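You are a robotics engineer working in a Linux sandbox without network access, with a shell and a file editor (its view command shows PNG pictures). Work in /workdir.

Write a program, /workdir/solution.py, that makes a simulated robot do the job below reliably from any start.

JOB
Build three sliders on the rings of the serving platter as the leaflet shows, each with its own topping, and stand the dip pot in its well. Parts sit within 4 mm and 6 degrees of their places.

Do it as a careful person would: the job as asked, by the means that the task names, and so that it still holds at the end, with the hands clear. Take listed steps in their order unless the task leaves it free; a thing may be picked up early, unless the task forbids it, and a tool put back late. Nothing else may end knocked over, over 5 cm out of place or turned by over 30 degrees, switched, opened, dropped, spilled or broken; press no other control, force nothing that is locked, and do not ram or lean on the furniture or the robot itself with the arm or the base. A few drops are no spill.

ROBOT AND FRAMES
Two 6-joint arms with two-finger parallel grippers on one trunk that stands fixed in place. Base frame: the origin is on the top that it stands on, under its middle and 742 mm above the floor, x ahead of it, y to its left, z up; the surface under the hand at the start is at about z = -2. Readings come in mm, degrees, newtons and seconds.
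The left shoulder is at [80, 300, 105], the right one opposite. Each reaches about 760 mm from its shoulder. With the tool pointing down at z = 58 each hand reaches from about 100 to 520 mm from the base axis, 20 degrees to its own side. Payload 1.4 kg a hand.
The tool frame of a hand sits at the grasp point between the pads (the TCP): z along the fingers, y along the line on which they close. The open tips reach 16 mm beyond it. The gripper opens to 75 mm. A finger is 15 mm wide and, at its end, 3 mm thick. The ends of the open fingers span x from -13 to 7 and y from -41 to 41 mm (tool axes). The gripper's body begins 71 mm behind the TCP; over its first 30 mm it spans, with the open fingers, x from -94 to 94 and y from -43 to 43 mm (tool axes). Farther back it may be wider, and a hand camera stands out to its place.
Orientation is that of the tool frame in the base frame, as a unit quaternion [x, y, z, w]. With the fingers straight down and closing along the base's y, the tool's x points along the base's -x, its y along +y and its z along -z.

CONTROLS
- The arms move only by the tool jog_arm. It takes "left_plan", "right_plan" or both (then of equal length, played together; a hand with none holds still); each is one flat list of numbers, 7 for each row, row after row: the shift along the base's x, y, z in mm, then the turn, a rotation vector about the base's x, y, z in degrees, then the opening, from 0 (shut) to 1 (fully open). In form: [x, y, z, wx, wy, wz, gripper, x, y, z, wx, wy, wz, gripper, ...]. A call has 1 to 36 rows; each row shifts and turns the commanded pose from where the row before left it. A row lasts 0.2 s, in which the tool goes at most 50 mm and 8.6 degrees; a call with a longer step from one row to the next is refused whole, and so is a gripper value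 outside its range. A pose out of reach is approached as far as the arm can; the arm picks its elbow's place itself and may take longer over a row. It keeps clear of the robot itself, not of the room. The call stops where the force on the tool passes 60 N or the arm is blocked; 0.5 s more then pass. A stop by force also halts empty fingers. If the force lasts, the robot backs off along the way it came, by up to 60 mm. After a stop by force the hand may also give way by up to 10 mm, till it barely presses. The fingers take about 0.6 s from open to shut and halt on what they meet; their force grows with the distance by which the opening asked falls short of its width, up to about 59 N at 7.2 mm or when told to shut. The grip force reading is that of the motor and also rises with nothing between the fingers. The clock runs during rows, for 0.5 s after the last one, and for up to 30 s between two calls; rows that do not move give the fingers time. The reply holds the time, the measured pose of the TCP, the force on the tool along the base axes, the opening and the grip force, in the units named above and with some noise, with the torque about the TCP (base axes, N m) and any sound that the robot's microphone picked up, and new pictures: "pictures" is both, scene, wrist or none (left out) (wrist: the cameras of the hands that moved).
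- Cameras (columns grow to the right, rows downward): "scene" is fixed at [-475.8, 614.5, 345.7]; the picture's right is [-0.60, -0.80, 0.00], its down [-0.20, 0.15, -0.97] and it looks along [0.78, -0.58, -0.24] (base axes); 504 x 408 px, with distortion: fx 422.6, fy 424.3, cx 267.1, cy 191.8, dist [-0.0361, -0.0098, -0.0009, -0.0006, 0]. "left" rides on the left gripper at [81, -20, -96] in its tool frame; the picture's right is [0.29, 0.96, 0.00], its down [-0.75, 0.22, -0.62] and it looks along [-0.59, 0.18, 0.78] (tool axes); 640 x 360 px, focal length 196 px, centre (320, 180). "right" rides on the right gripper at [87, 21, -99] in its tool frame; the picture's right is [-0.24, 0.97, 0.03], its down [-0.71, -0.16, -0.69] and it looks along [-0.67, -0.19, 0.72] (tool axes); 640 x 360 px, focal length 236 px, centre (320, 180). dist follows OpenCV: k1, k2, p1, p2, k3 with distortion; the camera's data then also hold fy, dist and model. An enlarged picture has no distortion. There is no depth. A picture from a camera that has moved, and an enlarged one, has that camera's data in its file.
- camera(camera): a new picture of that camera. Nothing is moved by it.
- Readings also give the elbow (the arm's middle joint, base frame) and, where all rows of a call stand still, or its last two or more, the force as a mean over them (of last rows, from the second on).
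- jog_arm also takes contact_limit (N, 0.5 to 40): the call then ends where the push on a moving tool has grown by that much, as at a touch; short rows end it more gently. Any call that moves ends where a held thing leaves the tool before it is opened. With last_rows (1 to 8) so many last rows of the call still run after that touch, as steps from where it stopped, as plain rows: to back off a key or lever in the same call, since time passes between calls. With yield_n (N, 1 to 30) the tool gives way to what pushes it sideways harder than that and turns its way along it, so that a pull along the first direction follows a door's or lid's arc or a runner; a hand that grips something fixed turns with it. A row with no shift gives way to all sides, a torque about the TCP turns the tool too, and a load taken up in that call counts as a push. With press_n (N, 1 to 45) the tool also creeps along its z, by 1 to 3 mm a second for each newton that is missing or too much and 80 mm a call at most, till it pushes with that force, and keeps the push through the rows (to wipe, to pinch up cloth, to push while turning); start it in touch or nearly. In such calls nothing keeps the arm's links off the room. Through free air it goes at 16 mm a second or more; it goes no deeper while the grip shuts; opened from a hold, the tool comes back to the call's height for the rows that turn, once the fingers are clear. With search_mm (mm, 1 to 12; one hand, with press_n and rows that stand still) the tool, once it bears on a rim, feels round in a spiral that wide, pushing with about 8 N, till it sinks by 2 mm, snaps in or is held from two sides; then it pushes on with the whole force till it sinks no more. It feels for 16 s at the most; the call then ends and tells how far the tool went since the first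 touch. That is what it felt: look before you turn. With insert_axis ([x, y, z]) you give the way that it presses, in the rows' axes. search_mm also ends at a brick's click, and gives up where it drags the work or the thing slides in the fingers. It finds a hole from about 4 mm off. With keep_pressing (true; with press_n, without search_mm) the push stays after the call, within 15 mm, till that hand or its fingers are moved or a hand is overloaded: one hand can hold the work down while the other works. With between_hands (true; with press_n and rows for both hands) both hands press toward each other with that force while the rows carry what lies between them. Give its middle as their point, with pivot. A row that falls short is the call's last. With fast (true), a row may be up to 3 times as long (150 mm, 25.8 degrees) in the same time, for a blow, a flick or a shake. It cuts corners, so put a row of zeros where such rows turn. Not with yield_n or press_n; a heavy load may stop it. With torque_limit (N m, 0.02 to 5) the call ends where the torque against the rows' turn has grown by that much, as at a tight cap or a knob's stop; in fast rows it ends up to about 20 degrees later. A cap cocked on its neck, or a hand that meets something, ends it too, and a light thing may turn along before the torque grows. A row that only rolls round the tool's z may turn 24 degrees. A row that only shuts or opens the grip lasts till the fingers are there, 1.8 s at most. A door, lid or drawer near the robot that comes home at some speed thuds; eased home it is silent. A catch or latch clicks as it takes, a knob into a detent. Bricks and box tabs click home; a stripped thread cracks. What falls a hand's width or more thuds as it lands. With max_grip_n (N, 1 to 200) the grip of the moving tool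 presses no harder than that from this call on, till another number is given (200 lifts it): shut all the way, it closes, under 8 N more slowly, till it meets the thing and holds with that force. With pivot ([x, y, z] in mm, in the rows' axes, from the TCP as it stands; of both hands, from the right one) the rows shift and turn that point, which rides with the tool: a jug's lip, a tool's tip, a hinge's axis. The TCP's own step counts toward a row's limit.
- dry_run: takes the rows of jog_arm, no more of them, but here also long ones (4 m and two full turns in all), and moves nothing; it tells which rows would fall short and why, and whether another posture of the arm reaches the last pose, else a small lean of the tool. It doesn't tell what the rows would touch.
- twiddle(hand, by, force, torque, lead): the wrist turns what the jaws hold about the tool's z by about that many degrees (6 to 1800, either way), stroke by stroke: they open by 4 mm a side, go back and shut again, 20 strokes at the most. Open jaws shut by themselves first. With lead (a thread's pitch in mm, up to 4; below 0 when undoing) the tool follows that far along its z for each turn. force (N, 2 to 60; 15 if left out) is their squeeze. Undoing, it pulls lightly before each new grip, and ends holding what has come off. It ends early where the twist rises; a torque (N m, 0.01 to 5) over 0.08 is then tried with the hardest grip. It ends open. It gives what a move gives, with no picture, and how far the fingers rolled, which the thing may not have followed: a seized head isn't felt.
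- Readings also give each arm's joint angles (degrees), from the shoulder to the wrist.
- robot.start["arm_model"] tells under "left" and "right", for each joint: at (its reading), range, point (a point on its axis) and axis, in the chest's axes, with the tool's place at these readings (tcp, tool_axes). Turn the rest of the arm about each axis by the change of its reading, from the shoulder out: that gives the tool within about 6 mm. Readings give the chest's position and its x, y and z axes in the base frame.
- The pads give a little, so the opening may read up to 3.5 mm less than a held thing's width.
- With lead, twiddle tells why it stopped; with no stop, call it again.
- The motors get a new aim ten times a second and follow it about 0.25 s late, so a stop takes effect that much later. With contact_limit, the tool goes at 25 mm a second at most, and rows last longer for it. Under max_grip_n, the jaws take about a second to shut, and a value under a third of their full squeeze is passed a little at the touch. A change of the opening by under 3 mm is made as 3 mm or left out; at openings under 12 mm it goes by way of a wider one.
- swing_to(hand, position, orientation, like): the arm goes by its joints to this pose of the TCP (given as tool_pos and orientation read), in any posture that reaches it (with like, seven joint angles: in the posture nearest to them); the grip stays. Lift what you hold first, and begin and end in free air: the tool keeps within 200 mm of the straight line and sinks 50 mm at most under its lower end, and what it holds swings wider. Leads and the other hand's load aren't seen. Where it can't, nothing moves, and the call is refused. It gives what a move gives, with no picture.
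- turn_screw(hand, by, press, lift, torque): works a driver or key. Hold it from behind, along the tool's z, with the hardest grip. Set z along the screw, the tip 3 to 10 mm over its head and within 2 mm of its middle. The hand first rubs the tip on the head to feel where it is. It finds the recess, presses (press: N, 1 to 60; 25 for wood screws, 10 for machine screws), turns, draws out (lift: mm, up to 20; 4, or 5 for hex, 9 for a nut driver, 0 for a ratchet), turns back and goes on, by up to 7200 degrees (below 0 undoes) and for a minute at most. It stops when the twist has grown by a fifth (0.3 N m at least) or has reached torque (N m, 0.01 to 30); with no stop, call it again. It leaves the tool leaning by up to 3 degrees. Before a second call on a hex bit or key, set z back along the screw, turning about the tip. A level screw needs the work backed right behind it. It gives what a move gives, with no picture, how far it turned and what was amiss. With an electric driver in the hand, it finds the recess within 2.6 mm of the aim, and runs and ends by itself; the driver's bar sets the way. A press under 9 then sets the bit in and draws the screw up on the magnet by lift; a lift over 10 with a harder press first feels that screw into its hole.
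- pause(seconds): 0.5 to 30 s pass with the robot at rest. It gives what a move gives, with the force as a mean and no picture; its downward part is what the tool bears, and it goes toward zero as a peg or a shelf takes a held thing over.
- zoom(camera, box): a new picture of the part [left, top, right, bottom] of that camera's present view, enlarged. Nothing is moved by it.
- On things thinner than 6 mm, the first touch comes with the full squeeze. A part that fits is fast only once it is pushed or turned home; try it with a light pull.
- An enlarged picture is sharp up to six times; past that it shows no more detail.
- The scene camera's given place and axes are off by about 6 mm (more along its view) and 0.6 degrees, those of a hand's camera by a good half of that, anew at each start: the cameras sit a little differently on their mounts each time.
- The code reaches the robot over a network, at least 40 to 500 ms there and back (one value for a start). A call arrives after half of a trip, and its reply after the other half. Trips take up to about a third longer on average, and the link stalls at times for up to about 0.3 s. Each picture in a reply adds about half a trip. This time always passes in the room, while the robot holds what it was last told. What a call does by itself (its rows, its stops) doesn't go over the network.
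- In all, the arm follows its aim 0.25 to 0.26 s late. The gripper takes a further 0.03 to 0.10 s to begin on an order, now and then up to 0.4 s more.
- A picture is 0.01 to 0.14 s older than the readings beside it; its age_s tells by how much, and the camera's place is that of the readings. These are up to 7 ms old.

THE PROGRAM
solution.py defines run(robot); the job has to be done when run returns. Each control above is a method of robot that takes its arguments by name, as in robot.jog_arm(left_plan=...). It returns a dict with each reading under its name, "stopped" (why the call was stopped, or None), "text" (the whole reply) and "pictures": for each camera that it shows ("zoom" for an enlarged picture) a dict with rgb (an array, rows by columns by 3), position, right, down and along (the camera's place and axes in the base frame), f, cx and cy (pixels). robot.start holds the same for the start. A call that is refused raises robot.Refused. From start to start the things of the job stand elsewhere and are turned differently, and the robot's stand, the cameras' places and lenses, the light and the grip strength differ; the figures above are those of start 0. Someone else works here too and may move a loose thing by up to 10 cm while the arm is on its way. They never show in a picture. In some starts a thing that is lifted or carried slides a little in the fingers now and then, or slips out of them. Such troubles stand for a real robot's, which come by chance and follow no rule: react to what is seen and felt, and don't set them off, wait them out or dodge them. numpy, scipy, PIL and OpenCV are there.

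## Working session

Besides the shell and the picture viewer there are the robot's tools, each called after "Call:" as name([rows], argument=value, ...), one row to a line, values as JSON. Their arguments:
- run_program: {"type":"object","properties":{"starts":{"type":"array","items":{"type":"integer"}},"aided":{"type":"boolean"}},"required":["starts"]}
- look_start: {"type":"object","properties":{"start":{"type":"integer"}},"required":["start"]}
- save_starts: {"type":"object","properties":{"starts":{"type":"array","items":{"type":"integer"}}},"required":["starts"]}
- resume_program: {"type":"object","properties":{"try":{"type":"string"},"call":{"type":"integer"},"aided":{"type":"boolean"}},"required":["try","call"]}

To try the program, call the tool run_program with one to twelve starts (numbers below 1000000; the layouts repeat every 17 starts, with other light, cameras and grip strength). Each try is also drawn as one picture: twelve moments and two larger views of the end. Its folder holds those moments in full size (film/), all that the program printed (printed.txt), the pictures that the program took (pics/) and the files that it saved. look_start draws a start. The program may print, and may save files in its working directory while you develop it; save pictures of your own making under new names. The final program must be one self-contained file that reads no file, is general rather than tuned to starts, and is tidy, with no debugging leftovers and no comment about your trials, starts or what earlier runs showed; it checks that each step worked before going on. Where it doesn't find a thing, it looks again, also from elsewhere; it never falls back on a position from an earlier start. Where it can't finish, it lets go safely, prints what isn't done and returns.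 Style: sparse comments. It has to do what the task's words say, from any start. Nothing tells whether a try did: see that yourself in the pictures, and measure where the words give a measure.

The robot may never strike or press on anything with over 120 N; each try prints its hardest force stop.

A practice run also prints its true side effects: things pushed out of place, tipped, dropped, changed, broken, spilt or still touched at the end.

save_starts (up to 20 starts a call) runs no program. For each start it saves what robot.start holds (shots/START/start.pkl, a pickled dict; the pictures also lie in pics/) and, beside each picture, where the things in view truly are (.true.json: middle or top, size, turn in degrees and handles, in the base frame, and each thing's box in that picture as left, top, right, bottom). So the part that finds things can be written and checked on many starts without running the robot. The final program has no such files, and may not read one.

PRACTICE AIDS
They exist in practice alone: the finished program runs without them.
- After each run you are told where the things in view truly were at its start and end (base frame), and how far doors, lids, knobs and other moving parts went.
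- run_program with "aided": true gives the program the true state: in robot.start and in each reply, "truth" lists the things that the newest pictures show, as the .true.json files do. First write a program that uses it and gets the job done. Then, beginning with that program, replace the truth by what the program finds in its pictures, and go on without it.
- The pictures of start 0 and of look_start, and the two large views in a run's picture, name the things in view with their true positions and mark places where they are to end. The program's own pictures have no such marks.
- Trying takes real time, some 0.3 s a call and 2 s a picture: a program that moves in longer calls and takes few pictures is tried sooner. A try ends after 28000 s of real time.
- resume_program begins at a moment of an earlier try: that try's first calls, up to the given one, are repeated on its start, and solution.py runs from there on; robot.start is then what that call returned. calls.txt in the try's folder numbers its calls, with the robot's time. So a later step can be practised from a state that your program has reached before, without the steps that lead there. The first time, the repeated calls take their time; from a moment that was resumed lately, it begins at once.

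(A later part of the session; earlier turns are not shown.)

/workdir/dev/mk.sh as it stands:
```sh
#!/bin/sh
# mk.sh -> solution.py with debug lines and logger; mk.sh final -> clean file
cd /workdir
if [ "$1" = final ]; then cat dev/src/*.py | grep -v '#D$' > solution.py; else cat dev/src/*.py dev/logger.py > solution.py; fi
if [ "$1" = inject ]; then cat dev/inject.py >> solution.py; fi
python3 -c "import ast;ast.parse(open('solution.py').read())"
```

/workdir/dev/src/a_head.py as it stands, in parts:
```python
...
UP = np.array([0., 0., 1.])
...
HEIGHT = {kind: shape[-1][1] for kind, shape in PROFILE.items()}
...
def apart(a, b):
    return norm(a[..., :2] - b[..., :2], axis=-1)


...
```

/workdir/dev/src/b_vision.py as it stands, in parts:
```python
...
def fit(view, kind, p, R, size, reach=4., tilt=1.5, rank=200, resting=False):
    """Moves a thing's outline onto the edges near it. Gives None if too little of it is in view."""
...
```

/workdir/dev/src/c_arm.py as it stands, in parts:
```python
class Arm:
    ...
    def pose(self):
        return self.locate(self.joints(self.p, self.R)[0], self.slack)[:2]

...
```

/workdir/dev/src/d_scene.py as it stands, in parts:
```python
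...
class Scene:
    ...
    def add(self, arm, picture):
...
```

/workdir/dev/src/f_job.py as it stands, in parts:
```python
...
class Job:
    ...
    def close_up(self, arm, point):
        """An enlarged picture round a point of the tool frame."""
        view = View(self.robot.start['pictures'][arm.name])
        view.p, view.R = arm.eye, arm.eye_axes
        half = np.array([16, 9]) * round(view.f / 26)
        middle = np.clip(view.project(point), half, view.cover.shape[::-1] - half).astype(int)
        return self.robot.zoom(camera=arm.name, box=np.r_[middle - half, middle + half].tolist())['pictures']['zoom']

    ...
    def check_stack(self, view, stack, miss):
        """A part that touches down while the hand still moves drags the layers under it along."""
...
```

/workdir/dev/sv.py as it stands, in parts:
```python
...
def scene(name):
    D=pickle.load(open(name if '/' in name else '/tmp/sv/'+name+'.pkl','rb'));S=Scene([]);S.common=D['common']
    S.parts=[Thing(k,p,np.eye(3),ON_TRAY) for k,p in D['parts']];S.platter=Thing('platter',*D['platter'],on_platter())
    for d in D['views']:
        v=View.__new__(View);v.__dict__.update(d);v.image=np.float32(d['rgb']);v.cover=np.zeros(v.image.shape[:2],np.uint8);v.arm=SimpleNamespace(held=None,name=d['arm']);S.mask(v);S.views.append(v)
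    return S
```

View /workdir/dev/m1.png

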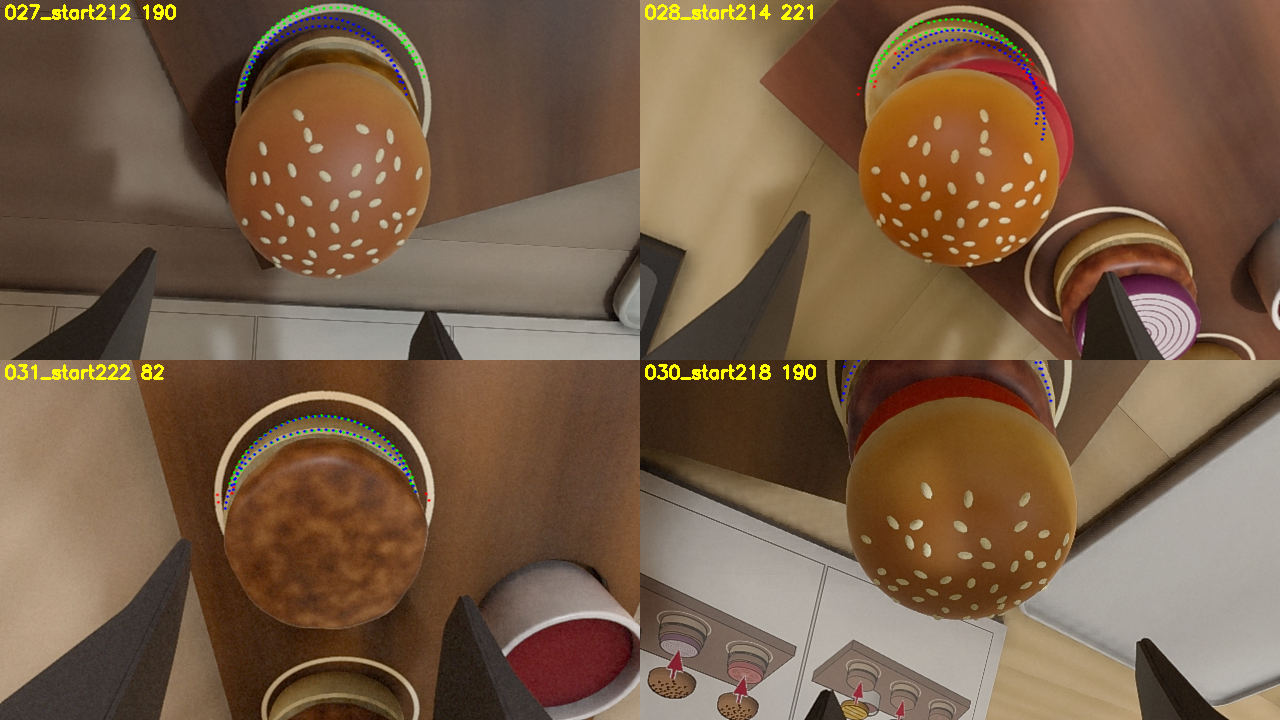

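```bash
cd /workdir && cp -r dev/src dev/src_bak8 && python3 - <<'E'
import sys;sys.path.insert(0,'/workdir/dev');from ed import sub
sub('d','''        found = fit(view, 'stack', bun.p, bun.R, self.size, 4., 0.3, resting=True)
        if found and found.match > 0.55 and abs(found.p[2] - bun.p[2]) < 7:
            ray = found.p + HEIGHT[bun.kind] / 2 * UP - view.p
            return found.p - bun.p - ray * (found.p - bun.p)[2] / ray[2]
''','''        for reach in (4., 8.):
            found = fit(view, 'stack', bun.p, bun.R, self.size, reach, 0.3, resting=True)
            if found and found.match > 0.55 and abs(found.p[2] - bun.p[2]) < 7:
                ray = found.p + HEIGHT[bun.kind] / 2 * UP - view.p
                return found.p - bun.p - ray * (found.p - bun.p)[2] / ray[2]
        return None
''')
sub('f','''            self.check_stack(arm.last_view, stack, apart(''','''            self.check_stack(arm, stack, apart(''')
sub('f','''    def check_stack(self, view, stack, miss):''','''    def check_stack(self, arm, stack, miss):''')
sub('f','''        drift = self.scene.drift(view, stack[0])
''','''        p, R = arm.pose()
        view = self.scene.add(arm, self.close_up(arm, (stack[0].p - p) @ R))
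        drift = self.scene.drift(view, stack[0])
''')
E
cat dev/src/c_arm.py dev/src/e_plan.py; sh dev/mk.sh
```

```text
class Arm:
    """Kinematics of one arm, its latest readings, and the errors that separate them from the truth."""

    # Expected errors: joint zeros, joint gains, sag with reach, base shift and turn, tool shift and turn.
    SPREAD = np.r_[np.array([.7, .9, .7, 2.5, 2.5, 2.5, .15, .3, .3, .3, .5, .15, .3, .3]) * DEG,
                   9, 7, 4, np.array([.6, .9, .3]) * DEG, 1, 1, 1, np.full(3, .4 * DEG)]

    def __init__(self, name, start):
        model, chest, real = start['arm_model'][name], np.array(start['chest position']), [0, 1, 3, 4, 5, 6]
        self.name, self.side = name, 1 if name == 'left' else -1
        self.limits = ((np.array(model['range']) - np.array(model['at'])[:, None]) * DEG)[real]
        self.points = np.array(model['point'])[real] + chest
        self.axes = np.array([a / norm(a) for a in np.array(model['axis'])[real]])
        self.tcp, self.tool = model['tcp'] + chest, rot(rotvec(np.array(model['tool_axes']).T))
        self.base = self.points[0] * [1, 1, 0]
        self.wrist = self.points[5] + self.axes[5] * ((self.points[4] - self.points[5]) @ self.axes[5])
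        self.errors, self.slack = np.zeros(len(self.SPREAD)), np.zeros(6)
        self.opening, self.held, self.last_view = 75., None, None
        self.read(start)
        view = View(start['pictures'][name])
        self.stated_eye, self.eye_axes = (view.p - self.p) @ self.R, self.R.T @ view.R
        self.eye = self.stated_eye

    def read(self, reply):
        self.p = np.array(reply[self.name + '_tool_pos'], float)
        self.R = Rotation.from_quat(reply[self.name + '_orientation']).as_matrix()
        self.width = reply[self.name + '_grip_width']

    def joints(self, p, R):
        """Joint angles, counted from those at the start, and how many degrees they stay within their limits."""
        turn = R @ self.tool.T
        wrist, rest = p + turn @ (self.wrist - self.tcp) - self.base, self.wrist - self.base
        swing = np.arctan2(wrist[1], wrist[0]) - np.arctan2(rest[1], rest[0])
        back, across = rot(-swing * UP), self.axes[1]
        plane = np.cross(across, UP) - 1j * UP
        roll_axis = back @ turn @ self.axes[5]
        yaw = np.arcsin(self.axes[5] @ across) - np.arcsin(np.clip(roll_axis @ across, -1, 1))
        pitch = np.angle((roll_axis @ plane) / (self.axes[5] @ plane))
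        roll = rotvec((rot(pitch * across) @ rot(yaw * self.axes[4])).T @ back @ turn) @ self.axes[5]
        upper, fore, hand = np.diff([*self.points[1:4], self.wrist], axis=0) @ plane
        span = (back @ wrist + self.base - self.points[1]) @ plane - hand * np.exp(1j * pitch)
        cosine = (abs(span) ** 2 - abs(upper) ** 2 - abs(fore) ** 2) / (2 * abs(upper * fore))
        bend = np.arccos(np.clip(cosine, -1, 1))
        elbow = bend - np.angle(fore / upper)
        shoulder = np.angle(span / (upper + fore * np.exp(1j * elbow)))
        q = np.array([swing * self.axes[0, 2], shoulder, elbow, pitch - shoulder - elbow, yaw, roll])
        read_and_true = np.array([q, q + self.errors[:6]])
        margin = np.minimum(read_and_true - self.limits[:, 0], self.limits[:, 1] - read_and_true).min()
        return q, min(margin, bend - 22 * DEG) / DEG

    def locate(self, q, slack):
        """The hand's true pose at these joint angles, and how it depends on the errors."""
        e = self.errors
        blend = np.hstack([np.eye(6), np.diag(q), q[1] * np.eye(6)[:, 2:4]])
        R = rot(e[17:20])
        t = self.base + e[14:17] - R @ self.base
        points, axes = [], []
        for point, axis, angle in zip(self.points, self.axes, q + blend @ e[:14]):
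            points.append(R @ point + t)
            axes.append(R @ axis)
            R = R @ rot(angle * axis)
            t = points[-1] - R @ point
        p, R = R @ (self.tcp + self.tool @ e[20:23]) + t, R @ self.tool @ rot(e[23:26])
        by_joint = np.vstack([np.cross(axes, p - points).T, np.transpose(axes)])
        return p + slack[:3], rot(slack[3:]) @ R, np.hstack([by_joint @ blend, lever(p - self.base), twice(R)])

    def pose(self):
        return self.locate(self.joints(self.p, self.R)[0], self.slack)[:2]

    def reading_for(self, p, R):
        """What the arm reads when the hand truly is at this pose, and the joints' margin there."""
        read_p, read_R = p, R
        for _ in range(4):
            q, margin = self.joints(read_p, read_R)
            true_p, true_R, _ = self.locate(q, self.slack)
            read_p, read_R = read_p + p - true_p, R @ true_R.T @ read_R
        return read_p, read_R, margin

    def reading_within_reach(self, p, R):
        """The reading for this pose, with the fingers leaning outward as far as the joints need it."""
        axis = rot(self.bearing(p) * DEG * UP) @ [0, -DEG, 0]
        readings = (self.reading_for(p, rot(tilt * axis) @ R) for tilt in range(0, 25, 2))
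        return next((reading for reading in readings if reading[2] > 1), self.reading_for(p, R))[:2]

    def nudge(self, shift):
        """A row that shifts the hand and leaves the wrist joints, which have the most play, as they are."""
        J = self.locate(self.joints(self.p, self.R)[0], self.slack)[2][:, :3]
        # The stretched arm sinks as it draws in.
        reach = apart(self.p, self.base)
        shift = shift + max(reach - apart(self.p + shift, self.base), 0) * max(reach - 260, 0) / 300 * UP
        return np.r_[shift, J[3:] @ solve(J[:3], shift) / DEG]

    def bearing(self, p):
        return np.arctan2(p[1] - self.base[1], p[0] - self.base[0]) / DEG

    def station(self, outward, reach, z, tilt=0):
        bearing = self.side * outward
        return self.base + rot(bearing * DEG * UP) @ [reach, 0, z], attitude(bearing, tilt)


def attitude(yaw, tilt):
    """Fingers down, closing level, their tips leaning by tilt toward the direction yaw."""
    return rot(yaw * DEG * UP) @ rot([0, -tilt * DEG, 0]) @ DOWN


TILTS = (0, 10, 20, 28)
STOPS = [np.array([x, 45., 0.]) for x in (-112, 116, -65, -25)]
TIP_HEIGHT = {'dip pot': 17., 'bottom bun': 3.5, 'patty': 3.}


def hand_points(arm, width):
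    """Points on the fingers, the gripper's body, the wrist and the camera, in the tool frame."""
    points = []
    for side in (-1, 1):
        sections = finger(width, side)
        rings = np.concatenate([np.linspace(a, b, 7) for a, b in zip(sections[:4], sections[1:])])
        points.append(np.linspace(rings[:, [0, 3]], rings[:, [1, 2]], 5).reshape(-1, 3))
    points.append(list(product((-125, -90), (-40, 0, 40), (-150,))))
    points.append(arm.eye + np.array(list(product((-15, 0, 15), (-15, 0, 15), (-35, -18, 0)))) @ arm.eye_axes.T)
    return np.vstack(points)


def headroom(arm):
    """The room to keep under the hand: more under a tall part, which may slide down in the fingers."""
    return max(13, 0.7 * HEIGHT[arm.held.part.kind] + 4) if arm.held else 13


class Planner:
    """Chooses how to hold a part, and how high to travel, so that the hand touches nothing else."""

    def __init__(self, scene):
        self.scene = scene

    def opening(self, kind):
        return min(75., 2 * RADIUS[kind] * self.scene.size + 12)

    def obstacles(self, X, ignore=None):
        """For each thing, how far the points are outside its footprint, and the height of its top."""
        scene = self.scene
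        for part in scene.parts:
            if part is not ignore:
                yield apart(X, part.p) - RADIUS[part.kind] * scene.size, scene.top(part)
        if scene.platter:
            yield scene.outside(X), scene.platter.p[2]
        for middle, R, half in scene.trays():
            yield abs((abs((X - middle) @ R) - half)[..., :2].max(-1)) - 3, scene.common[0] + TRAY_RIM

    def clearance(self, X, foot, ignore):
        gaps = [np.maximum(outside, X[:, 2] - top).min() for outside, top in self.obstacles(X, ignore)
                if top > foot[2] + 2]
        # The leaflet leans back from somewhere behind the work.
        leaflet = max(440, foot[0] + 50) + 0.52 * (X[:, 2] - self.scene.common[0]) - X[:, 0]
        return min(gaps + [leaflet.min()])

    def grip_pose(self, kind, foot, axes, yaw, tilt):
        R = attitude(yaw, tilt)
        offset = -R @ [-2 + 0.07 * tilt, 0, 14]
        offset[2] = TIP_HEIGHT.get(kind, 2.5) - (finger(0, 1)[0] @ R[2]).min()
        return foot + axes @ offset, axes @ R

    def approach(self, arm, part, foot, axes, tilt, height, avoid=()):
        """The best way for this arm to hold the part at this place: its cost and its yaw."""
        bearing, opening, options = arm.bearing(foot), self.opening(part.kind), []
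        closing = [finger(opening - by, side)[0] for by in (8, 16, 24) for side in (-1, 1)]
        points = np.vstack([hand_points(arm, opening), *closing])
        posts = [np.zeros(3)] + [other.base + other.errors[14:17] for other in self.scene.arms]
        girth = np.where(points[:, 0] > 40, 54, 76)
        for turn in range(-100, 101, 10) if apart(foot, arm.base) < 620 else ():
            p, R = self.grip_pose(part.kind, foot, axes, bearing + turn, tilt)
            X = p + points @ R.T
            gap, room = self.clearance(X, foot, part), min((apart(X, post) - girth).min() for post in posts)
            if gap > -3 and room > 0:
                cost = (turn / 45) ** 2 + max(0, 8 - gap) ** 2 / 3 + max(0, 25 - room) ** 2 / 100
                cost += sum(20 * (abs(bearing + turn - yaw) < 35) for other, yaw in avoid if other is arm)
                options.append((cost, bearing + turn, p, R))
        for cost, yaw, p, R in sorted(options, key=lambda o: o[0]):
            ends = p, p + max(height - foot[2], 0) * UP
            if all(arm.joints(e, R)[1] > -15 for e in ends) and all(arm.reading_for(e, R)[2] > 2.5 for e in ends):
                return cost, yaw
        return np.inf, None

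    def direct(self, part, source, axes, target, avoid=()):
        """The best single carry."""
        height = max([self.scene.top(p) for p in self.scene.parts] + [source[2], target[2]]) + 14
        best = SimpleNamespace(cost=np.inf)
        for tilt, arm in product(TILTS, self.scene.arms):
            cost = (tilt / 14) ** 2
            if cost < best.cost:
                place_cost = self.approach(arm, part, target, np.eye(3), tilt, height)[0]
                if cost + place_cost < best.cost:
                    pick_cost, yaw = self.approach(arm, part, source, axes, tilt, height, avoid)
                    if cost + place_cost + pick_cost < best.cost:
                        best = SimpleNamespace(cost=cost + place_cost + pick_cost, part=part, arm=arm, tilt=tilt,
                                               yaw=yaw, stop=None)
        return best

    def route(self, part, target, avoid):
        """The next carry: to the target, or to a free place on the platter from which the other arm goes on."""
        scene, axes = self.scene, lean(part.R[:, 2])
        best = self.direct(part, part.p, axes, target, avoid)
        for stop in filter(self.free, STOPS):
            if best.cost > 6:
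                first = self.direct(part, part.p, axes, scene.spot(stop), avoid)
                first.cost += 6 + self.direct(part, scene.spot(stop), np.eye(3), target).cost
                if first.cost < best.cost:
                    best, first.stop = first, stop
        return best

    def aside(self, part, avoid):
        """The best carry to a free place: on the platter, or on a tray where a part has lain."""
        scene, best = self.scene, SimpleNamespace(cost=np.inf)
        vacated = [scene.local(former.p) for anchors, *_ in scene.rims for former in anchors]
        for stop in filter(self.free, STOPS + vacated):
            plan = self.direct(part, part.p, lean(part.R[:, 2]), scene.spot(stop), avoid)
            plan.cost += apart(part.p, scene.spot(stop)) / 100
            if plan.cost < best.cost:
                best, plan.stop = plan, stop
        return best

    def free(self, point):
        return all(apart(self.scene.local(part.p), point) > 64 for part in self.scene.parts)

    def travel_height(self, arm, p, R):
        """The least height of the tool at which it can swing over to this pose."""
        points = hand_points(arm, max(arm.width, arm.opening))[::3]
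        if arm.held:
            points = np.vstack([points, arm.held.p + self.scene.size * CLOUD[arm.held.part.kind][::5] @ arm.held.R.T])
        X = np.vstack([at * [1, 1, 0] + points @ axes.T for at, axes in sweep(arm, *arm.pose(), p, R, 40)])
        floor = np.full(len(X), self.scene.common[0] + TRAY_RIM)
        for outside, top in self.obstacles(X):
            floor = np.where(outside < 12, np.maximum(floor, top), floor)
        return (floor - X[:, 2]).max() + headroom(arm)


def sweep(arm, p0, R0, p1, R1, n):
    """Poses of an eased move that goes round the arm's base."""
    def polar(p, R):
        bearing = arm.bearing(p) * DEG
        turn = np.angle((R[1, 1] - 1j * R[0, 1]) / np.exp(1j * bearing))
        return np.array([bearing, apart(p, arm.base), p[2], bearing + turn])

    a, b = polar(p0, R0), polar(p1, R1)
    tip, poses = rotvec(rot((a[3] - b[3]) * UP) @ R1 @ R0.T), []
    for t in (1 - np.cos(np.linspace(0, np.pi, n + 1))) / 2:
        bearing, reach, z, yaw = a + t * (b - a)
        # Close to the base the camera needs room to pass.
        turning = min(t, 1 - t) * abs(b[3] - b[0] - a[3] + a[0]) / (20 * DEG)
        reach += max(0, 175 - reach) * min(1, turning)
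        poses.append((arm.base + rot(bearing * UP) @ [reach, 0, z], rot((yaw - a[3]) * UP) @ rot(t * tip) @ R0))
    return poses
```

Call:
run_program(starts=[357,359,361,363,365,367,369,371,372], aided=true)

```text
start 357: the program ran to its end; ended at 628 s after 449 calls; force stops 0; side effects: none; picture: runs/036_start357/film.png
truly, at the start (base frame, mm): serving platter middle [270.0, 80.0, 6.0], turned -17.0 degrees; bottom bun middle [213.0, 454.0, 9.0], turned -145.0 degrees; fried patty middle [320.0, 460.0, 8.0], turned -84.0 degrees; tomato slice middle [270.0, -280.0, 6.0], turned 22.0 degrees; sesame top bun middle [423.0, 320.0, 14.0], turned 149.0 degrees; bottom bun middle [204.0, 366.0, 9.0], turned 16.0 degrees; fried patty middle [328.0, 382.0, 8.0], turned -34.0 degrees; onion slice middle [308.0, -369.0, 6.0], turned -29.0 degrees; sesame top bun middle [375.0, -274.0, 14.0], turned -150.0 degrees; bottom bun middle [253.0, 291.0, 9.0], turned 72.0 degrees; fried patty middle [336.0, 304.0, 8.0], turned 16.0 degrees; pineapple slice middle [278.0, -215.0, 6.0], turned 21.0 degrees; sesame top bun middle [390.0, -349.0, 14.0], turned -59.0 degrees; dip pot middle [386.0, -179.0, 18.0], turned -52.0 degrees; cream tray middle [376.0, -276.0, 3.0], turned -79.0 degrees; white tray middle [314.0, 381.0, 3.0], turned -84.0 degrees
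truly, at the end (base frame, mm): serving platter middle [270.0, 80.0, 6.0], turned -17.0 degrees; bottom bun middle [349.0, 26.0, 22.0], turned 96.0 degrees; fried patty middle [262.0, 51.0, 36.0], turned 163.0 degrees; tomato slice middle [174.0, 78.0, 47.0], turned 49.0 degrees; sesame top bun middle [173.0, 78.0, 64.0], turned 83.0 degrees; bottom bun middle [173.0, 78.0, 22.0], turned -19.0 degrees; fried patty middle [350.0, 26.0, 36.0], turned -95.0 degrees; onion slice middle [262.0, 52.0, 47.0], turned 67.0 degrees; sesame top bun middle [262.0, 51.0, 64.0], turned -94.0 degrees; bottom bun middle [261.0, 51.0, 22.0], turned 64.0 degrees; fried patty middle [174.0, 78.0, 36.0], turned -48.0 degrees; pineapple slice middle [350.0, 25.0, 47.0], turned 18.0 degrees; sesame top bun middle [349.0, 24.0, 65.0], turned -12.0 degrees; dip pot middle [326.0, 108.0, 26.0], turned -17.0 degrees; white tray middle [314.0, 381.0, 3.0], turned -84.0 degrees; cream tray middle [376.0, -276.0, 3.0], turned -79.0 degrees
The platter is complete.

start 359: the program ran to its end; ended at 536 s after 511 calls; force stops 0; side effects: none; picture: runs/036_start359/film.png
truly, at the start (base frame, mm): serving platter middle [297.0, -193.0, 3.0], turned -155.0 degrees; bottom bun middle [278.0, 200.0, 6.0], turned 159.0 degrees; fried patty middle [358.0, 218.0, 5.0], turned -88.0 degrees; tomato slice middle [272.0, 129.0, 3.0], turned 36.0 degrees; sesame top bun middle [357.0, -422.0, 11.0], turned 26.0 degrees; bottom bun middle [249.0, -494.0, 6.0], turned 180.0 degrees; fried patty middle [361.0, 134.0, 5.0], turned -38.0 degrees; onion slice middle [278.0, -582.0, 3.0], turned -38.0 degrees; sesame top bun middle [372.0, -520.0, 11.0], turned 52.0 degrees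; bottom bun middle [245.0, 46.0, 6.0], turned -113.0 degrees; fried patty middle [363.0, 51.0, 5.0], turned 12.0 degrees; pineapple slice middle [273.0, -415.0, 3.0], turned 12.0 degrees; sesame top bun middle [450.0, 56.0, 11.0], turned 112.0 degrees; dip pot middle [357.0, -586.0, 15.0], turned 94.0 degrees; napkin middle [335.0, 400.0, 19.0], its own corners [[370.0, 447.0, -6.0], [211.0, 411.0, 2.0], [369.0, 332.0, 30.0], [459.0, 361.0, -4.0]], 21% lying open; cream tray middle [365.0, -496.0, 0.0], turned -88.0 degrees
truly, at the end (base frame, mm): serving platter middle [297.0, -193.0, 3.0], turned -155.0 degrees; bottom bun middle [284.0, -165.0, 19.0], turned 132.0 degrees; fried patty middle [370.0, -125.0, 33.0], turned -129.0 degrees; tomato slice middle [370.0, -125.0, 45.0], turned 3.0 degrees; sesame top bun middle [198.0, -206.0, 65.0], turned 55.0 degrees; bottom bun middle [369.0, -123.0, 19.0], turned -138.0 degrees; fried patty middle [283.0, -165.0, 34.0], turned -72.0 degrees; onion slice middle [283.0, -164.0, 45.0], turned 64.0 degrees; sesame top bun middle [284.0, -163.0, 64.0], turned 117.0 degrees; bottom bun middle [198.0, -205.0, 19.0], turned -160.0 degrees; fried patty middle [198.0, -206.0, 34.0], turned -23.0 degrees; pineapple slice middle [198.0, -206.0, 46.0], turned 56.0 degrees; sesame top bun middle [370.0, -125.0, 63.0], turned 86.0 degrees; dip pot middle [273.0, -252.0, 23.0], turned 171.0 degrees; napkin middle [335.0, 400.0, 19.0], its own corners [[370.0, 447.0, -6.0], [211.0, 411.0, 2.0], [369.0, 332.0, 30.0], [459.0, 361.0, -4.0]], 21% lying open; cream tray middle [365.0, -496.0, 0.0], turned -88.0 degrees
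The platter is complete.

start 361: the program ran to its end; ended at 489 s after 460 calls; force stops 0; side effects: none; picture: runs/036_start361/film.png
truly, at the start (base frame, mm): serving platter middle [303.0, 52.0, 8.0], turned 85.0 degrees; bottom bun middle [316.0, 468.0, 11.0], turned -94.0 degrees; fried patty middle [398.0, 478.0, 10.0], turned -90.0 degrees; tomato slice middle [283.0, 313.0, 8.0], turned -115.0 degrees; sesame top bun middle [386.0, -179.0, 17.0], turned -92.0 degrees; bottom bun middle [295.0, 385.0, 11.0], turned -111.0 degrees; fried patty middle [398.0, 398.0, 10.0], turned -40.0 degrees; onion slice middle [290.0, -327.0, 8.0], turned -42.0 degrees; sesame top bun middle [377.0, -252.0, 17.0], turned -86.0 degrees; bottom bun middle [285.0, -253.0, 11.0], turned 175.0 degrees; fried patty middle [398.0, 318.0, 10.0], turned 10.0 degrees; pineapple slice middle [295.0, -167.0, 8.0], turned 8.0 degrees; sesame top bun middle [364.0, -332.0, 17.0], turned 117.0 degrees; dip pot middle [480.0, 321.0, 21.0], turned 145.0 degrees; cream tray middle [378.0, -250.0, 5.0], turned -92.0 degrees; white tray middle [383.0, 398.0, 5.0], turned -90.0 degrees
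truly, at the end (base frame, mm): serving platter middle [303.0, 52.0, 8.0], turned 85.0 degrees; bottom bun middle [340.0, 146.0, 25.0], turned -155.0 degrees; fried patty middle [342.0, 146.0, 40.0], turned 165.0 degrees; tomato slice middle [326.0, -47.0, 51.0], turned 149.0 degrees; sesame top bun middle [341.0, 147.0, 71.0], turned -85.0 degrees; bottom bun middle [333.0, 51.0, 25.0], turned -173.0 degrees; fried patty middle [326.0, -47.0, 40.0], turned -97.0 degrees; onion slice middle [334.0, 50.0, 51.0], turned 16.0 degrees; sesame top bun middle [326.0, -46.0, 70.0], turned -52.0 degrees; bottom bun middle [326.0, -47.0, 25.0], turned -155.0 degrees; fried patty middle [334.0, 50.0, 40.0], turned -24.0 degrees; pineapple slice middle [343.0, 146.0, 52.0], turned 43.0 degrees; sesame top bun middle [333.0, 50.0, 70.0], turned -145.0 degrees; dip pot middle [264.0, 103.0, 29.0], turned 100.0 degrees; white tray middle [383.0, 398.0, 5.0], turned -90.0 degrees; cream tray middle [378.0, -250.0, 5.0], turned -92.0 degrees
The platter is complete.

start 363: the program ran to its end; ended at 429 s after 407 calls; force stops 0; side effects: none; picture: runs/036_start363/film.png
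truly, at the start (base frame, mm): serving platter middle [242.0, 42.0, 5.0], turned -8.0 degrees; bottom bun middle [249.0, 431.0, 8.0], turned 130.0 degrees; fried patty middle [361.0, 443.0, 7.0], turned -88.0 degrees; tomato slice middle [284.0, 350.0, 5.0], turned -59.0 degrees; sesame top bun middle [448.0, 296.0, 14.0], turned 179.0 degrees; bottom bun middle [307.0, -324.0, 8.0], turned 99.0 degrees; fried patty middle [365.0, 361.0, 7.0], turned -38.0 degrees; onion slice middle [307.0, -398.0, 5.0], turned -47.0 degrees; sesame top bun middle [410.0, -330.0, 14.0], turned -55.0 degrees; bottom bun middle [255.0, 278.0, 8.0], turned -147.0 degrees; fried patty middle [368.0, 278.0, 7.0], turned 12.0 degrees; pineapple slice middle [328.0, -235.0, 6.0], turned 3.0 degrees; sesame top bun middle [402.0, -419.0, 14.0], turned 159.0 degrees; dip pot middle [422.0, -256.0, 18.0], turned 32.0 degrees; cream tray middle [405.0, -328.0, 2.0], turned -97.0 degrees; white tray middle [350.0, 360.0, 2.0], turned -88.0 degrees
truly, at the end (base frame, mm): serving platter middle [242.0, 42.0, 5.0], turned -8.0 degrees; bottom bun middle [236.0, 11.0, 22.0], turned 40.0 degrees; fried patty middle [237.0, 10.0, 37.0], turned 159.0 degrees; sesame top bun middle [237.0, 10.0, 68.0], turned 121.0 degrees; sesame top bun middle [141.0, 24.0, 68.0], turned 4.0 degrees; bottom bun middle [334.0, -3.0, 22.0], turned 172.0 degrees; fried patty middle [334.0, -4.0, 37.0], turned -30.0 degrees; pineapple slice middle [335.0, -3.0, 49.0], turned 6.0 degrees; sesame top bun middle [333.0, -3.0, 69.0], turned -86.0 degrees; dip pot middle [296.0, 80.0, 26.0], turned 83.0 degrees; white tray middle [350.0, 360.0, 2.0], turned -88.0 degrees; cream tray middle [405.0, -328.0, 2.0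], turned -97.0 degrees; napkin middle [341.0, 618.0, 22.0], its own corners [[377.0, 665.0, -3.0], [217.0, 632.0, 5.0], [374.0, 550.0, 32.0], [464.0, 577.0, -1.0]], 21% lying open
The platter is complete.

start 365: the program ran to its end; ended at 681 s after 478 calls; force stops 0; side effects: none; picture: runs/036_start365/film.png
truly, at the start (base frame, mm): serving platter middle [332.0, 128.0, 7.0], turned 16.0 degrees; bottom bun middle [326.0, 503.0, 9.0], turned 175.0 degrees; fried patty middle [419.0, 497.0, 8.0], turned -95.0 degrees; tomato slice middle [288.0, 345.0, 6.0], turned -7.0 degrees; sesame top bun middle [362.0, -221.0, 15.0], turned 97.0 degrees; bottom bun middle [324.0, 415.0, 9.0], turned 157.0 degrees; fried patty middle [411.0, 413.0, 8.0], turned -45.0 degrees; onion slice middle [238.0, -287.0, 6.0], turned -45.0 degrees; sesame top bun middle [494.0, 366.0, 15.0], turned 114.0 degrees; bottom bun middle [256.0, -209.0, 9.0], turned 59.0 degrees; fried patty middle [403.0, 330.0, 8.0], turned 5.0 degrees; pineapple slice middle [254.0, -121.0, 7.0], turned 5.0 degrees; sesame top bun middle [352.0, -307.0, 15.0], turned 75.0 degrees; dip pot middle [359.0, -150.0, 20.0], turned -59.0 degrees; white tray middle [396.0, 415.0, 3.0], turned -96.0 degrees; cream tray middle [335.0, -212.0, 3.0], turned -95.0 degrees
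truly, at the end (base frame, mm): serving platter middle [332.0, 128.0, 7.0], turned 16.0 degrees; bottom bun middle [342.0, 98.0, 24.0], turned 99.0 degrees; fried patty middle [437.0, 124.0, 39.0], turned -121.0 degrees; sesame top bun middle [245.0, 72.0, 70.0], turned 162.0 degrees; bottom bun middle [437.0, 124.0, 24.0], turned 120.0 degrees; fried patty middle [343.0, 98.0, 39.0], turned -81.0 degrees; sesame top bun middle [340.0, 98.0, 70.0], turned 78.0 degrees; bottom bun middle [247.0, 71.0, 24.0], turned 101.0 degrees; fried patty middle [246.0, 72.0, 39.0], turned -44.0 degrees; pineapple slice middle [436.0, 125.0, 52.0], turned 5.0 degrees; sesame top bun middle [436.0, 125.0, 71.0], turned 157.0 degrees; dip pot middle [369.0, 186.0, 28.0], turned -25.0 degrees; white tray middle [396.0, 415.0, 3.0], turned -96.0 degrees; cream tray middle [335.0, -212.0, 3.0], turned -95.0 degrees; napkin middle [413.0, 675.0, 23.0], its own corners [[455.0, 717.0, -2.0], [292.0, 704.0, 6.0], [438.0, 603.0, 33.0], [530.0, 619.0, 0.0]], 21% lying open
The platter is complete.

start 367: the program ran to its end; ended at 746 s after 456 calls; force stops 0; side effects: none; picture: runs/036_start367/film.png
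truly, at the start (base frame, mm): serving platter middle [286.0, -49.0, 2.0], turned -19.0 degrees; bottom bun middle [281.0, 330.0, 5.0], turned -122.0 degrees; fried patty middle [366.0, 334.0, 4.0], turned -92.0 degrees; tomato slice middle [237.0, -369.0, 2.0], turned 149.0 degrees; sesame top bun middle [432.0, 209.0, 11.0], turned 111.0 degrees; bottom bun middle [270.0, 258.0, 5.0], turned 98.0 degrees; fried patty middle [362.0, 252.0, 4.0], turned -42.0 degrees; onion slice middle [229.0, -455.0, 2.0], turned -42.0 degrees; sesame top bun middle [353.0, -370.0, 11.0], turned -89.0 degrees; bottom bun middle [261.0, 179.0, 5.0], turned -81.0 degrees; fried patty middle [359.0, 170.0, 4.0], turned 8.0 degrees; pineapple slice middle [236.0, -291.0, 2.0], turned 8.0 degrees; sesame top bun middle [333.0, -475.0, 11.0], turned 55.0 degrees; dip pot middle [339.0, -296.0, 16.0], turned -48.0 degrees; white tray middle [348.0, 252.0, -2.0], turned -92.0 degrees; cream tray middle [320.0, -377.0, -2.0], turned -92.0 degrees
truly, at the end (base frame, mm): serving platter middle [286.0, -49.0, 2.0], turned -19.0 degrees; bottom bun middle [275.0, -81.0, 20.0], turned 139.0 degrees; fried patty middle [175.0, -48.0, 36.0], turned -161.0 degrees; sesame top bun middle [275.0, -82.0, 69.0], turned 53.0 degrees; bottom bun middle [177.0, -49.0, 20.0], turned 38.0 degrees; fried patty middle [375.0, -115.0, 36.0], turned -86.0 degrees; sesame top bun middle [176.0, -47.0, 69.0], turned -9.0 degrees; bottom bun middle [375.0, -116.0, 20.0], turned -95.0 degrees; fried patty middle [274.0, -82.0, 36.0], turned -80.0 degrees; pineapple slice middle [376.0, -115.0, 49.0], turned 76.0 degrees; sesame top bun middle [373.0, -116.0, 70.0], turned 168.0 degrees; dip pot middle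 [351.0, -22.0, 24.0], turned -43.0 degrees; cream tray middle [320.0, -377.0, -2.0], turned -92.0 degrees; napkin middle [351.0, 513.0, 18.0], its own corners [[390.0, 557.0, -7.0], [228.0, 536.0, 1.0], [379.0, 442.0, 28.0], [471.0, 463.0, -5.0]], 21% lying open; white tray middle [348.0, 252.0, -2.0], turned -92.0 degrees
The platter is complete.

start 369: the program ran to its end; ended at 594 s after 428 calls; force stops 0; side effects: none; picture: runs/036_start369/film.png
truly, at the start (base frame, mm): serving platter middle [219.0, 63.0, -1.0], turned -179.0 degrees; bottom bun middle [182.0, 366.0, 2.0], turned 171.0 degrees; fried patty middle [295.0, 389.0, 1.0], turned -83.0 degrees; tomato slice middle [266.0, -328.0, -1.0], turned 49.0 degrees; sesame top bun middle [369.0, -219.0, 8.0], turned -72.0 degrees; bottom bun middle [218.0, 307.0, 2.0], turned 128.0 degrees; fried patty middle [306.0, 311.0, 1.0], turned -33.0 degrees; onion slice middle [262.0, -392.0, -1.0], turned -40.0 degrees; sesame top bun middle [366.0, -377.0, 8.0], turned 14.0 degrees; bottom bun middle [190.0, 217.0, 2.0], turned -114.0 degrees; fried patty middle [316.0, 232.0, 1.0], turned 17.0 degrees; pineapple slice middle [261.0, -233.0, -1.0], turned 10.0 degrees; sesame top bun middle [395.0, 280.0, 8.0], turned -72.0 degrees; dip pot middle [375.0, -311.0, 12.0], turned -174.0 degrees; cream tray middle [347.0, -312.0, -4.0], turned -90.0 degrees; white tray middle [292.0, 309.0, -4.0], turned -83.0 degrees
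truly, at the end (base frame, mm): serving platter middle [219.0, 63.0, -1.0], turned -179.0 degrees; bottom bun middle [315.0, 96.0, 16.0], turned 66.0 degrees; fried patty middle [314.0, 97.0, 31.0], turned 178.0 degrees; tomato slice middle [315.0, 99.0, 43.0], turned 155.0 degrees; sesame top bun middle [314.0, 97.0, 62.0], turned -90.0 degrees; bottom bun middle [119.0, 93.0, 16.0], turned 43.0 degrees; fried patty middle [120.0, 93.0, 31.0], turned -88.0 degrees; onion slice middle [217.0, 96.0, 43.0], turned 70.0 degrees; sesame top bun middle [120.0, 94.0, 63.0], turned 120.0 degrees; bottom bun middle [218.0, 95.0, 16.0], turned 153.0 degrees; fried patty middle [218.0, 94.0, 31.0], turned 11.0 degrees; pineapple slice middle [120.0, 92.0, 43.0], turned 54.0 degrees; sesame top bun middle [218.0, 94.0, 62.0], turned -120.0 degrees; dip pot middle [171.0, 17.0, 20.0], turned -142.0 degrees; white tray middle [292.0, 309.0, -4.0], turned -83.0 degrees; cream tray middle [347.0, -312.0, -4.0], turned -90.0 degrees
The platter is complete.

start 371: the program ran to its end; ended at 482 s after 426 calls; force stops 0; side effects: none; picture: runs/036_start371/film.png
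truly, at the start (base frame, mm): serving platter middle [344.0, 14.0, 3.0], turned -171.0 degrees; bottom bun middle [297.0, 397.0, 5.0], turned 73.0 degrees; fried patty middle [406.0, 374.0, 4.0], turned -97.0 degrees; tomato slice middle [283.0, -370.0, 2.0], turned 17.0 degrees; sesame top bun middle [388.0, -308.0, 12.0], turned 75.0 degrees; bottom bun middle [300.0, 312.0, 5.0], turned 49.0 degrees; fried patty middle [397.0, 295.0, 4.0], turned -47.0 degrees; onion slice middle [263.0, -457.0, 2.0], turned -46.0 degrees; sesame top bun middle [385.0, -391.0, 12.0], turned -54.0 degrees; bottom bun middle [286.0, 236.0, 5.0], turned -118.0 degrees; fried patty middle [387.0, 215.0, 4.0], turned 3.0 degrees; pineapple slice middle [279.0, -298.0, 3.0], turned 4.0 degrees; sesame top bun middle [379.0, -469.0, 12.0], turned 109.0 degrees; dip pot middle [471.0, 210.0, 16.0], turned 148.0 degrees; white tray middle [382.0, 297.0, -1.0], turned -97.0 degrees; cream tray middle [356.0, -386.0, -1.0], turned -96.0 degrees
truly, at the end (base frame, mm): serving platter middle [344.0, 14.0, 3.0], turned -171.0 degrees; bottom bun middle [338.0, 47.0, 20.0], turned -42.0 degrees; fried patty middle [440.0, 62.0, 36.0], turned 159.0 degrees; tomato slice middle [440.0, 62.0, 49.0], turned 100.0 degrees; sesame top bun middle [339.0, 48.0, 68.0], turned 179.0 degrees; bottom bun middle [439.0, 62.0, 20.0], turned 14.0 degrees; fried patty middle [239.0, 30.0, 36.0], turned -102.0 degrees; onion slice middle [339.0, 47.0, 49.0], turned 46.0 degrees; sesame top bun middle [239.0, 33.0, 69.0], turned 45.0 degrees; bottom bun middle [237.0, 31.0, 20.0], turned -159.0 degrees; fried patty middle [339.0, 46.0, 36.0], turned 27.0 degrees; pineapple slice middle [240.0, 32.0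, 49.0], turned 118.0 degrees; sesame top bun middle [441.0, 64.0, 68.0], turned -148.0 degrees; dip pot middle [302.0, -41.0, 25.0], turned 98.0 degrees; cream tray middle [356.0, -386.0, -1.0], turned -96.0 degrees; white tray middle [382.0, 297.0, -1.0], turned -97.0 degrees
The platter is complete.

start 372: the program ran to its end; ended at 631 s after 632 calls; force stops 0; side effects: none; picture: runs/036_start372/film.png
truly, at the start (base frame, mm): serving platter middle [285.0, 145.0, 4.0], turned -168.0 degrees; bottom bun middle [240.0, 404.0, 7.0], turned 93.0 degrees; fried patty middle [323.0, 500.0, 6.0], turned -83.0 degrees; tomato slice middle [224.0, 471.0, 4.0], turned -102.0 degrees; sesame top bun middle [418.0, -119.0, 13.0], turned -75.0 degrees; bottom bun middle [304.0, -212.0, 7.0], turned 43.0 degrees; fried patty middle [333.0, 417.0, 6.0], turned -33.0 degrees; onion slice middle [318.0, -304.0, 4.0], turned -33.0 degrees; sesame top bun middle [420.0, -215.0, 13.0], turned -168.0 degrees; bottom bun middle [253.0, 324.0, 7.0], turned 45.0 degrees; fried patty middle [344.0, 334.0, 6.0], turned 17.0 degrees; pineapple slice middle [297.0, -138.0, 4.0], turned 17.0 degrees; sesame top bun middle [422.0, -302.0, 13.0], turned 153.0 degrees; dip pot middle [450.0, 372.0, 17.0], turned 162.0 degrees; cream tray middle [397.0, -210.0, 1.0], turned -83.0 degrees; white tray middle [318.0, 415.0, 1.0], turned -83.0 degrees
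truly, at the end (base frame, mm): serving platter middle [285.0, 145.0, 4.0], turned -168.0 degrees; bottom bun middle [182.0, 158.0, 21.0], turned -14.0 degrees; fried patty middle [280.0, 175.0, 36.0], turned -171.0 degrees; tomato slice middle [376.0, 195.0, 48.0], turned -164.0 degrees; sesame top bun middle [375.0, 196.0, 67.0], turned -57.0 degrees; bottom bun middle [280.0, 176.0, 21.0], turned 81.0 degrees; fried patty middle [182.0, 157.0, 36.0], turned -103.0 degrees; onion slice middle [279.0, 175.0, 48.0], turned 32.0 degrees; sesame top bun middle [181.0, 156.0, 68.0], turned -95.0 degrees; bottom bun middle [377.0, 195.0, 21.0], turned 41.0 degrees; fried patty middle [376.0, 195.0, 36.0], turned -17.0 degrees; pineapple slice middle [181.0, 156.0, 49.0], turned 39.0 degrees; sesame top bun middle [279.0, 177.0, 67.0], turned -90.0 degrees; dip pot middle [246.0, 89.0, 25.0], turned 106.0 degrees; white tray middle [318.0, 415.0, 1.0], turned -83.0 degrees; cream tray middle [397.0, -210.0, 1.0], turned -83.0 degrees
The platter is complete.
```

```bash
cd /workdir && export OMP_NUM_THREADS=1 OPENBLAS_NUM_THREADS=1 && python3 dev/ev.py runs/036* | cut -c1-260; for d in runs/036*; do echo "$d plans $(grep -c ^PLAN $d/out.txt) drift: $(grep 'drift' $d/out.txt | sed 's/ *drift //; s/ *-\?0\. \]/]/' | tr '\n' ';' | tr -s ' ')"; grep '!!' $d/out.txt | cut -c1-150; done
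```

```text
036_start357 | The platter is complete. | plans 14 stock 1 moved 0 found 0 shift 0 !! 0 notseen 0 t 627.4
      bot 1.2 fri 0.2 tom 0.2 ses 1.2 | bot 0.6 fri 0.9 oni 0.8 ses 0.9 | bot 1.2 fri 1.9 pin 1.5 ses 1.0 | dip 1.3
036_start359 | The platter is complete. | plans 16 stock 1 moved 0 found 0 shift 0 !! 1 notseen 0 t 536.4
      bot 2.0 fri 0.3 tom 0.3 ses 0.3 | bot 0.2 fri 0.9 oni 1.2 ses 1.9 | bot 0.3 fri 1.0 pin 1.0 ses 1.0 | dip 0.9
036_start361 | The platter is complete. | plans 16 stock 1 moved 0 found 1 shift 0 !! 0 notseen 0 t 488.7
      bot 0.3 fri 0.3 tom 0.3 ses 0.7 | bot 2.2 fri 0.8 oni 0.8 ses 1.5 | bot 2.8 fri 1.1 pin 0.8 ses 2.5 | dip 1.2
036_start363 | The platter is complete. | plans 14 stock 1 moved 0 found 0 shift 0 !! 0 notseen 0 t 428.5
      bot 2.1 fri 1.9 tom 2.1 ses 0.2 | bot 1.6 fri 0.8 oni 0.8 ses 0.8 | bot 0.0 fri 1.0 pin 1.0 ses 1.0 | dip 0.7
036_start365 | The platter is complete. | plans 16 stock 1 moved 1 found 0 shift 1 !! 0 notseen 0 t 680.9
      bot 1.8 fri 2.4 tom 1.4 ses 2.5 | bot 1.5 fri 2.3 oni 0.1 ses 1.4 | bot 1.0 fri 1.0 pin 0.8 ses 0.8 | dip 2.1
036_start367 | The platter is complete. | plans 15 stock 1 moved 0 found 0 shift 0 !! 0 notseen 0 t 745.2
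      bot 2.0 fri 1.3 tom 0.2 ses 0.2 | bot 0.3 fri 1.1 oni 0.9 ses 0.7 | bot 1.5 fri 1.3 pin 2.3 ses 1.0 | dip 1.4
036_start369 | The platter is complete. | plans 14 stock 1 moved 0 found 0 shift 0 !! 0 notseen 0 t 594.3
      bot 0.9 fri 1.9 tom 2.6 ses 1.9 | bot 0.5 fri 0.9 oni 1.9 ses 0.9 | bot 2.1 fri 1.1 pin 1.6 ses 1.4 | dip 0.5
036_start371 | The platter is complete. | plans 15 stock 1 moved 1 found 1 shift 0 !! 2 notseen 0 t 481.7
      bot 1.2 fri 1.0 tom 1.0 ses 1.6 | bot 0.8 fri 1.0 oni 0.2 ses 1.0 | bot 0.8 fri 1.6 pin 2.4 ses 2.4 | dip 1.3
036_start372 | The platter is complete. | plans 25 stock 1 moved 1 found 0 shift 0 !! 5 notseen 0 t 630.8
      bot 2.9 fri 2.4 tom 2.4 ses 1.2 | bot 1.8 fri 2.4 oni 1.8 ses 0.8 | bot 2.0 fri 1.1 pin 0.5 ses 0.5 | dip 1.3
runs/036_start357 plans 14 drift: [0.7 0.] 2.0;[ 0.4 -0.9] 0.5;[ 0.5 -0.7] 1.0;[ 0.7 -0.9] 0.3;[-0. -1.3] 0.7;[ 0.3 -1.1] 0.9;[ 0.6 -0.5] 1.1;[-0.2 -1.5] 0.7;[ 0.2 -1.2] 1.3;[ 0.9 -1.] 1.6;
runs/036_start359 plans 16 drift: [ 0.4 -0.] 0.8;[-0.8 1.3] 4.7;[0.6 0.1] 1.0;[ 0.3 -0.4] 1.3;[ 0.6 0.4] 0.6;[0.6 0.1] 0.9;[ 0.7 -0.1] 0.5;[ 0.5 -0.1] 0.5;[0.5 0.2] 1.6;[0.1 0.7] 0.5;
   !! doubt bottom bun [ 289.5 -162.7   12.7]
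runs/036_start361 plans 16 drift: [ 0.1 -0.8] 0.2;[ 0.5 -0.3] 0.3;[ 0. -0.1] 1.9;[-0.6 0.4] 1.2;[ 0.6 -0.3] 1.2;[0.3 0.4] 0.4;[ 0.8 -0.5] 1.4;[1.4 0.6] 1.3;[ 0. -0.1] 1.3;[ 0.2 -0.] 0.4;
runs/036_start363 plans 14 drift: [ 0.9 -0.7] 1.2;[ 0.8 -1.] 1.2;[0.4 0.3] 0.3;[ 0.6 -0.4] 1.0;[ 0.2 -0.3] 1.3;[ 0.2 -0.3] 0.3;[0.6 0.3] 1.7;[ 0.6 -0.8] 1.3;[0.3 0.] 1.6;
runs/036_start365 plans 16 drift: [ 0.4 -0.7] 1.1;[ 0.5 -0.2] 0.9;[ 0.9 -0.4] 1.3;[ 0.3 -0.2] 0.7;[-0. -0.2] 1.6;[-0.1 0.3] 0.7;[ 0.1 -0.3] 1.1;[ 0.8 -0.7] 1.0;[ 0.5 -0.1] 1.2;
runs/036_start367 plans 15 drift: [ 0.1 -0.4] 1.0;[ 0.4 -1.] 1.5;[-0. -0.5] 1.6;[0.3 0.3] 0.8;[ 0.7 -1.] 0.4;[ 0. -0.2] 0.9;[0.1 0.1] 0.5;[ 0.1 -0.5] 3.4;[ 0.3 -0.3] 1.0;[ 1. -0.8] 1.9;
runs/036_start369 plans 14 drift: [ 0.7 -0.9] 0.4;[ 0.2 -0.1] 0.6;[ 0.7 -0.8] 0.7;[-0.1 -0.1] 1.0;[ 0.7 -0.9] 1.4;[0.3 0.3] 1.4;[ 0.4 -0.5] 0.8;[ 0.2 -0.2] 1.9;[-0.1 0.2] 0.4;[ 0.1 -1.4] 1.5;
runs/036_start371 plans 15 drift: [ 0.3 -0.6] 1.1;[ 0.9 -0.6] 0.9;[-0.3 0.] 1.0;[-0.3 0.7] 1.8;[ 0.3 0.2] 0.7;[-0.2 0.5] 1.8;[-0.9 -0.1] 0.9;[0.1 1.] 1.6;[-0.1 -0.] 1.5;
   !! stopped in row 3 (left hand): the held thing left the tool; the commanded pose is now the measured one []
   !! lift first 11.176389738256574 48.72562022683042
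runs/036_start372 plans 25 drift: [ 0.7 -0.8] 0.7;[0.3 0.] 0.7;[0.2 0.3] 1.6;[ 0.1 -0.2] 0.2;[-0.9 -1.2] 1.4;[ 0. -0.4] 1.4;[-0.1 -0.3] 1.0;[0.9 3.2] 1.9;[ 0.8 -0.3] 0.9;[ 0.4 -0.4] 0.7;[0.8 0.1] 2.1;[-0.1 -0.2] 1.0;
   !! doubt bottom bun [286.5 172.7  13.9]
   !! doubt patty [285.1 172.8  30. ]
   !! doubt onion [285.6 173.9  44.1]
   !! doubt bottom bun [284.7 169.1  14. ]
   !! doubt patty [284.3 168.3  30.2]
```

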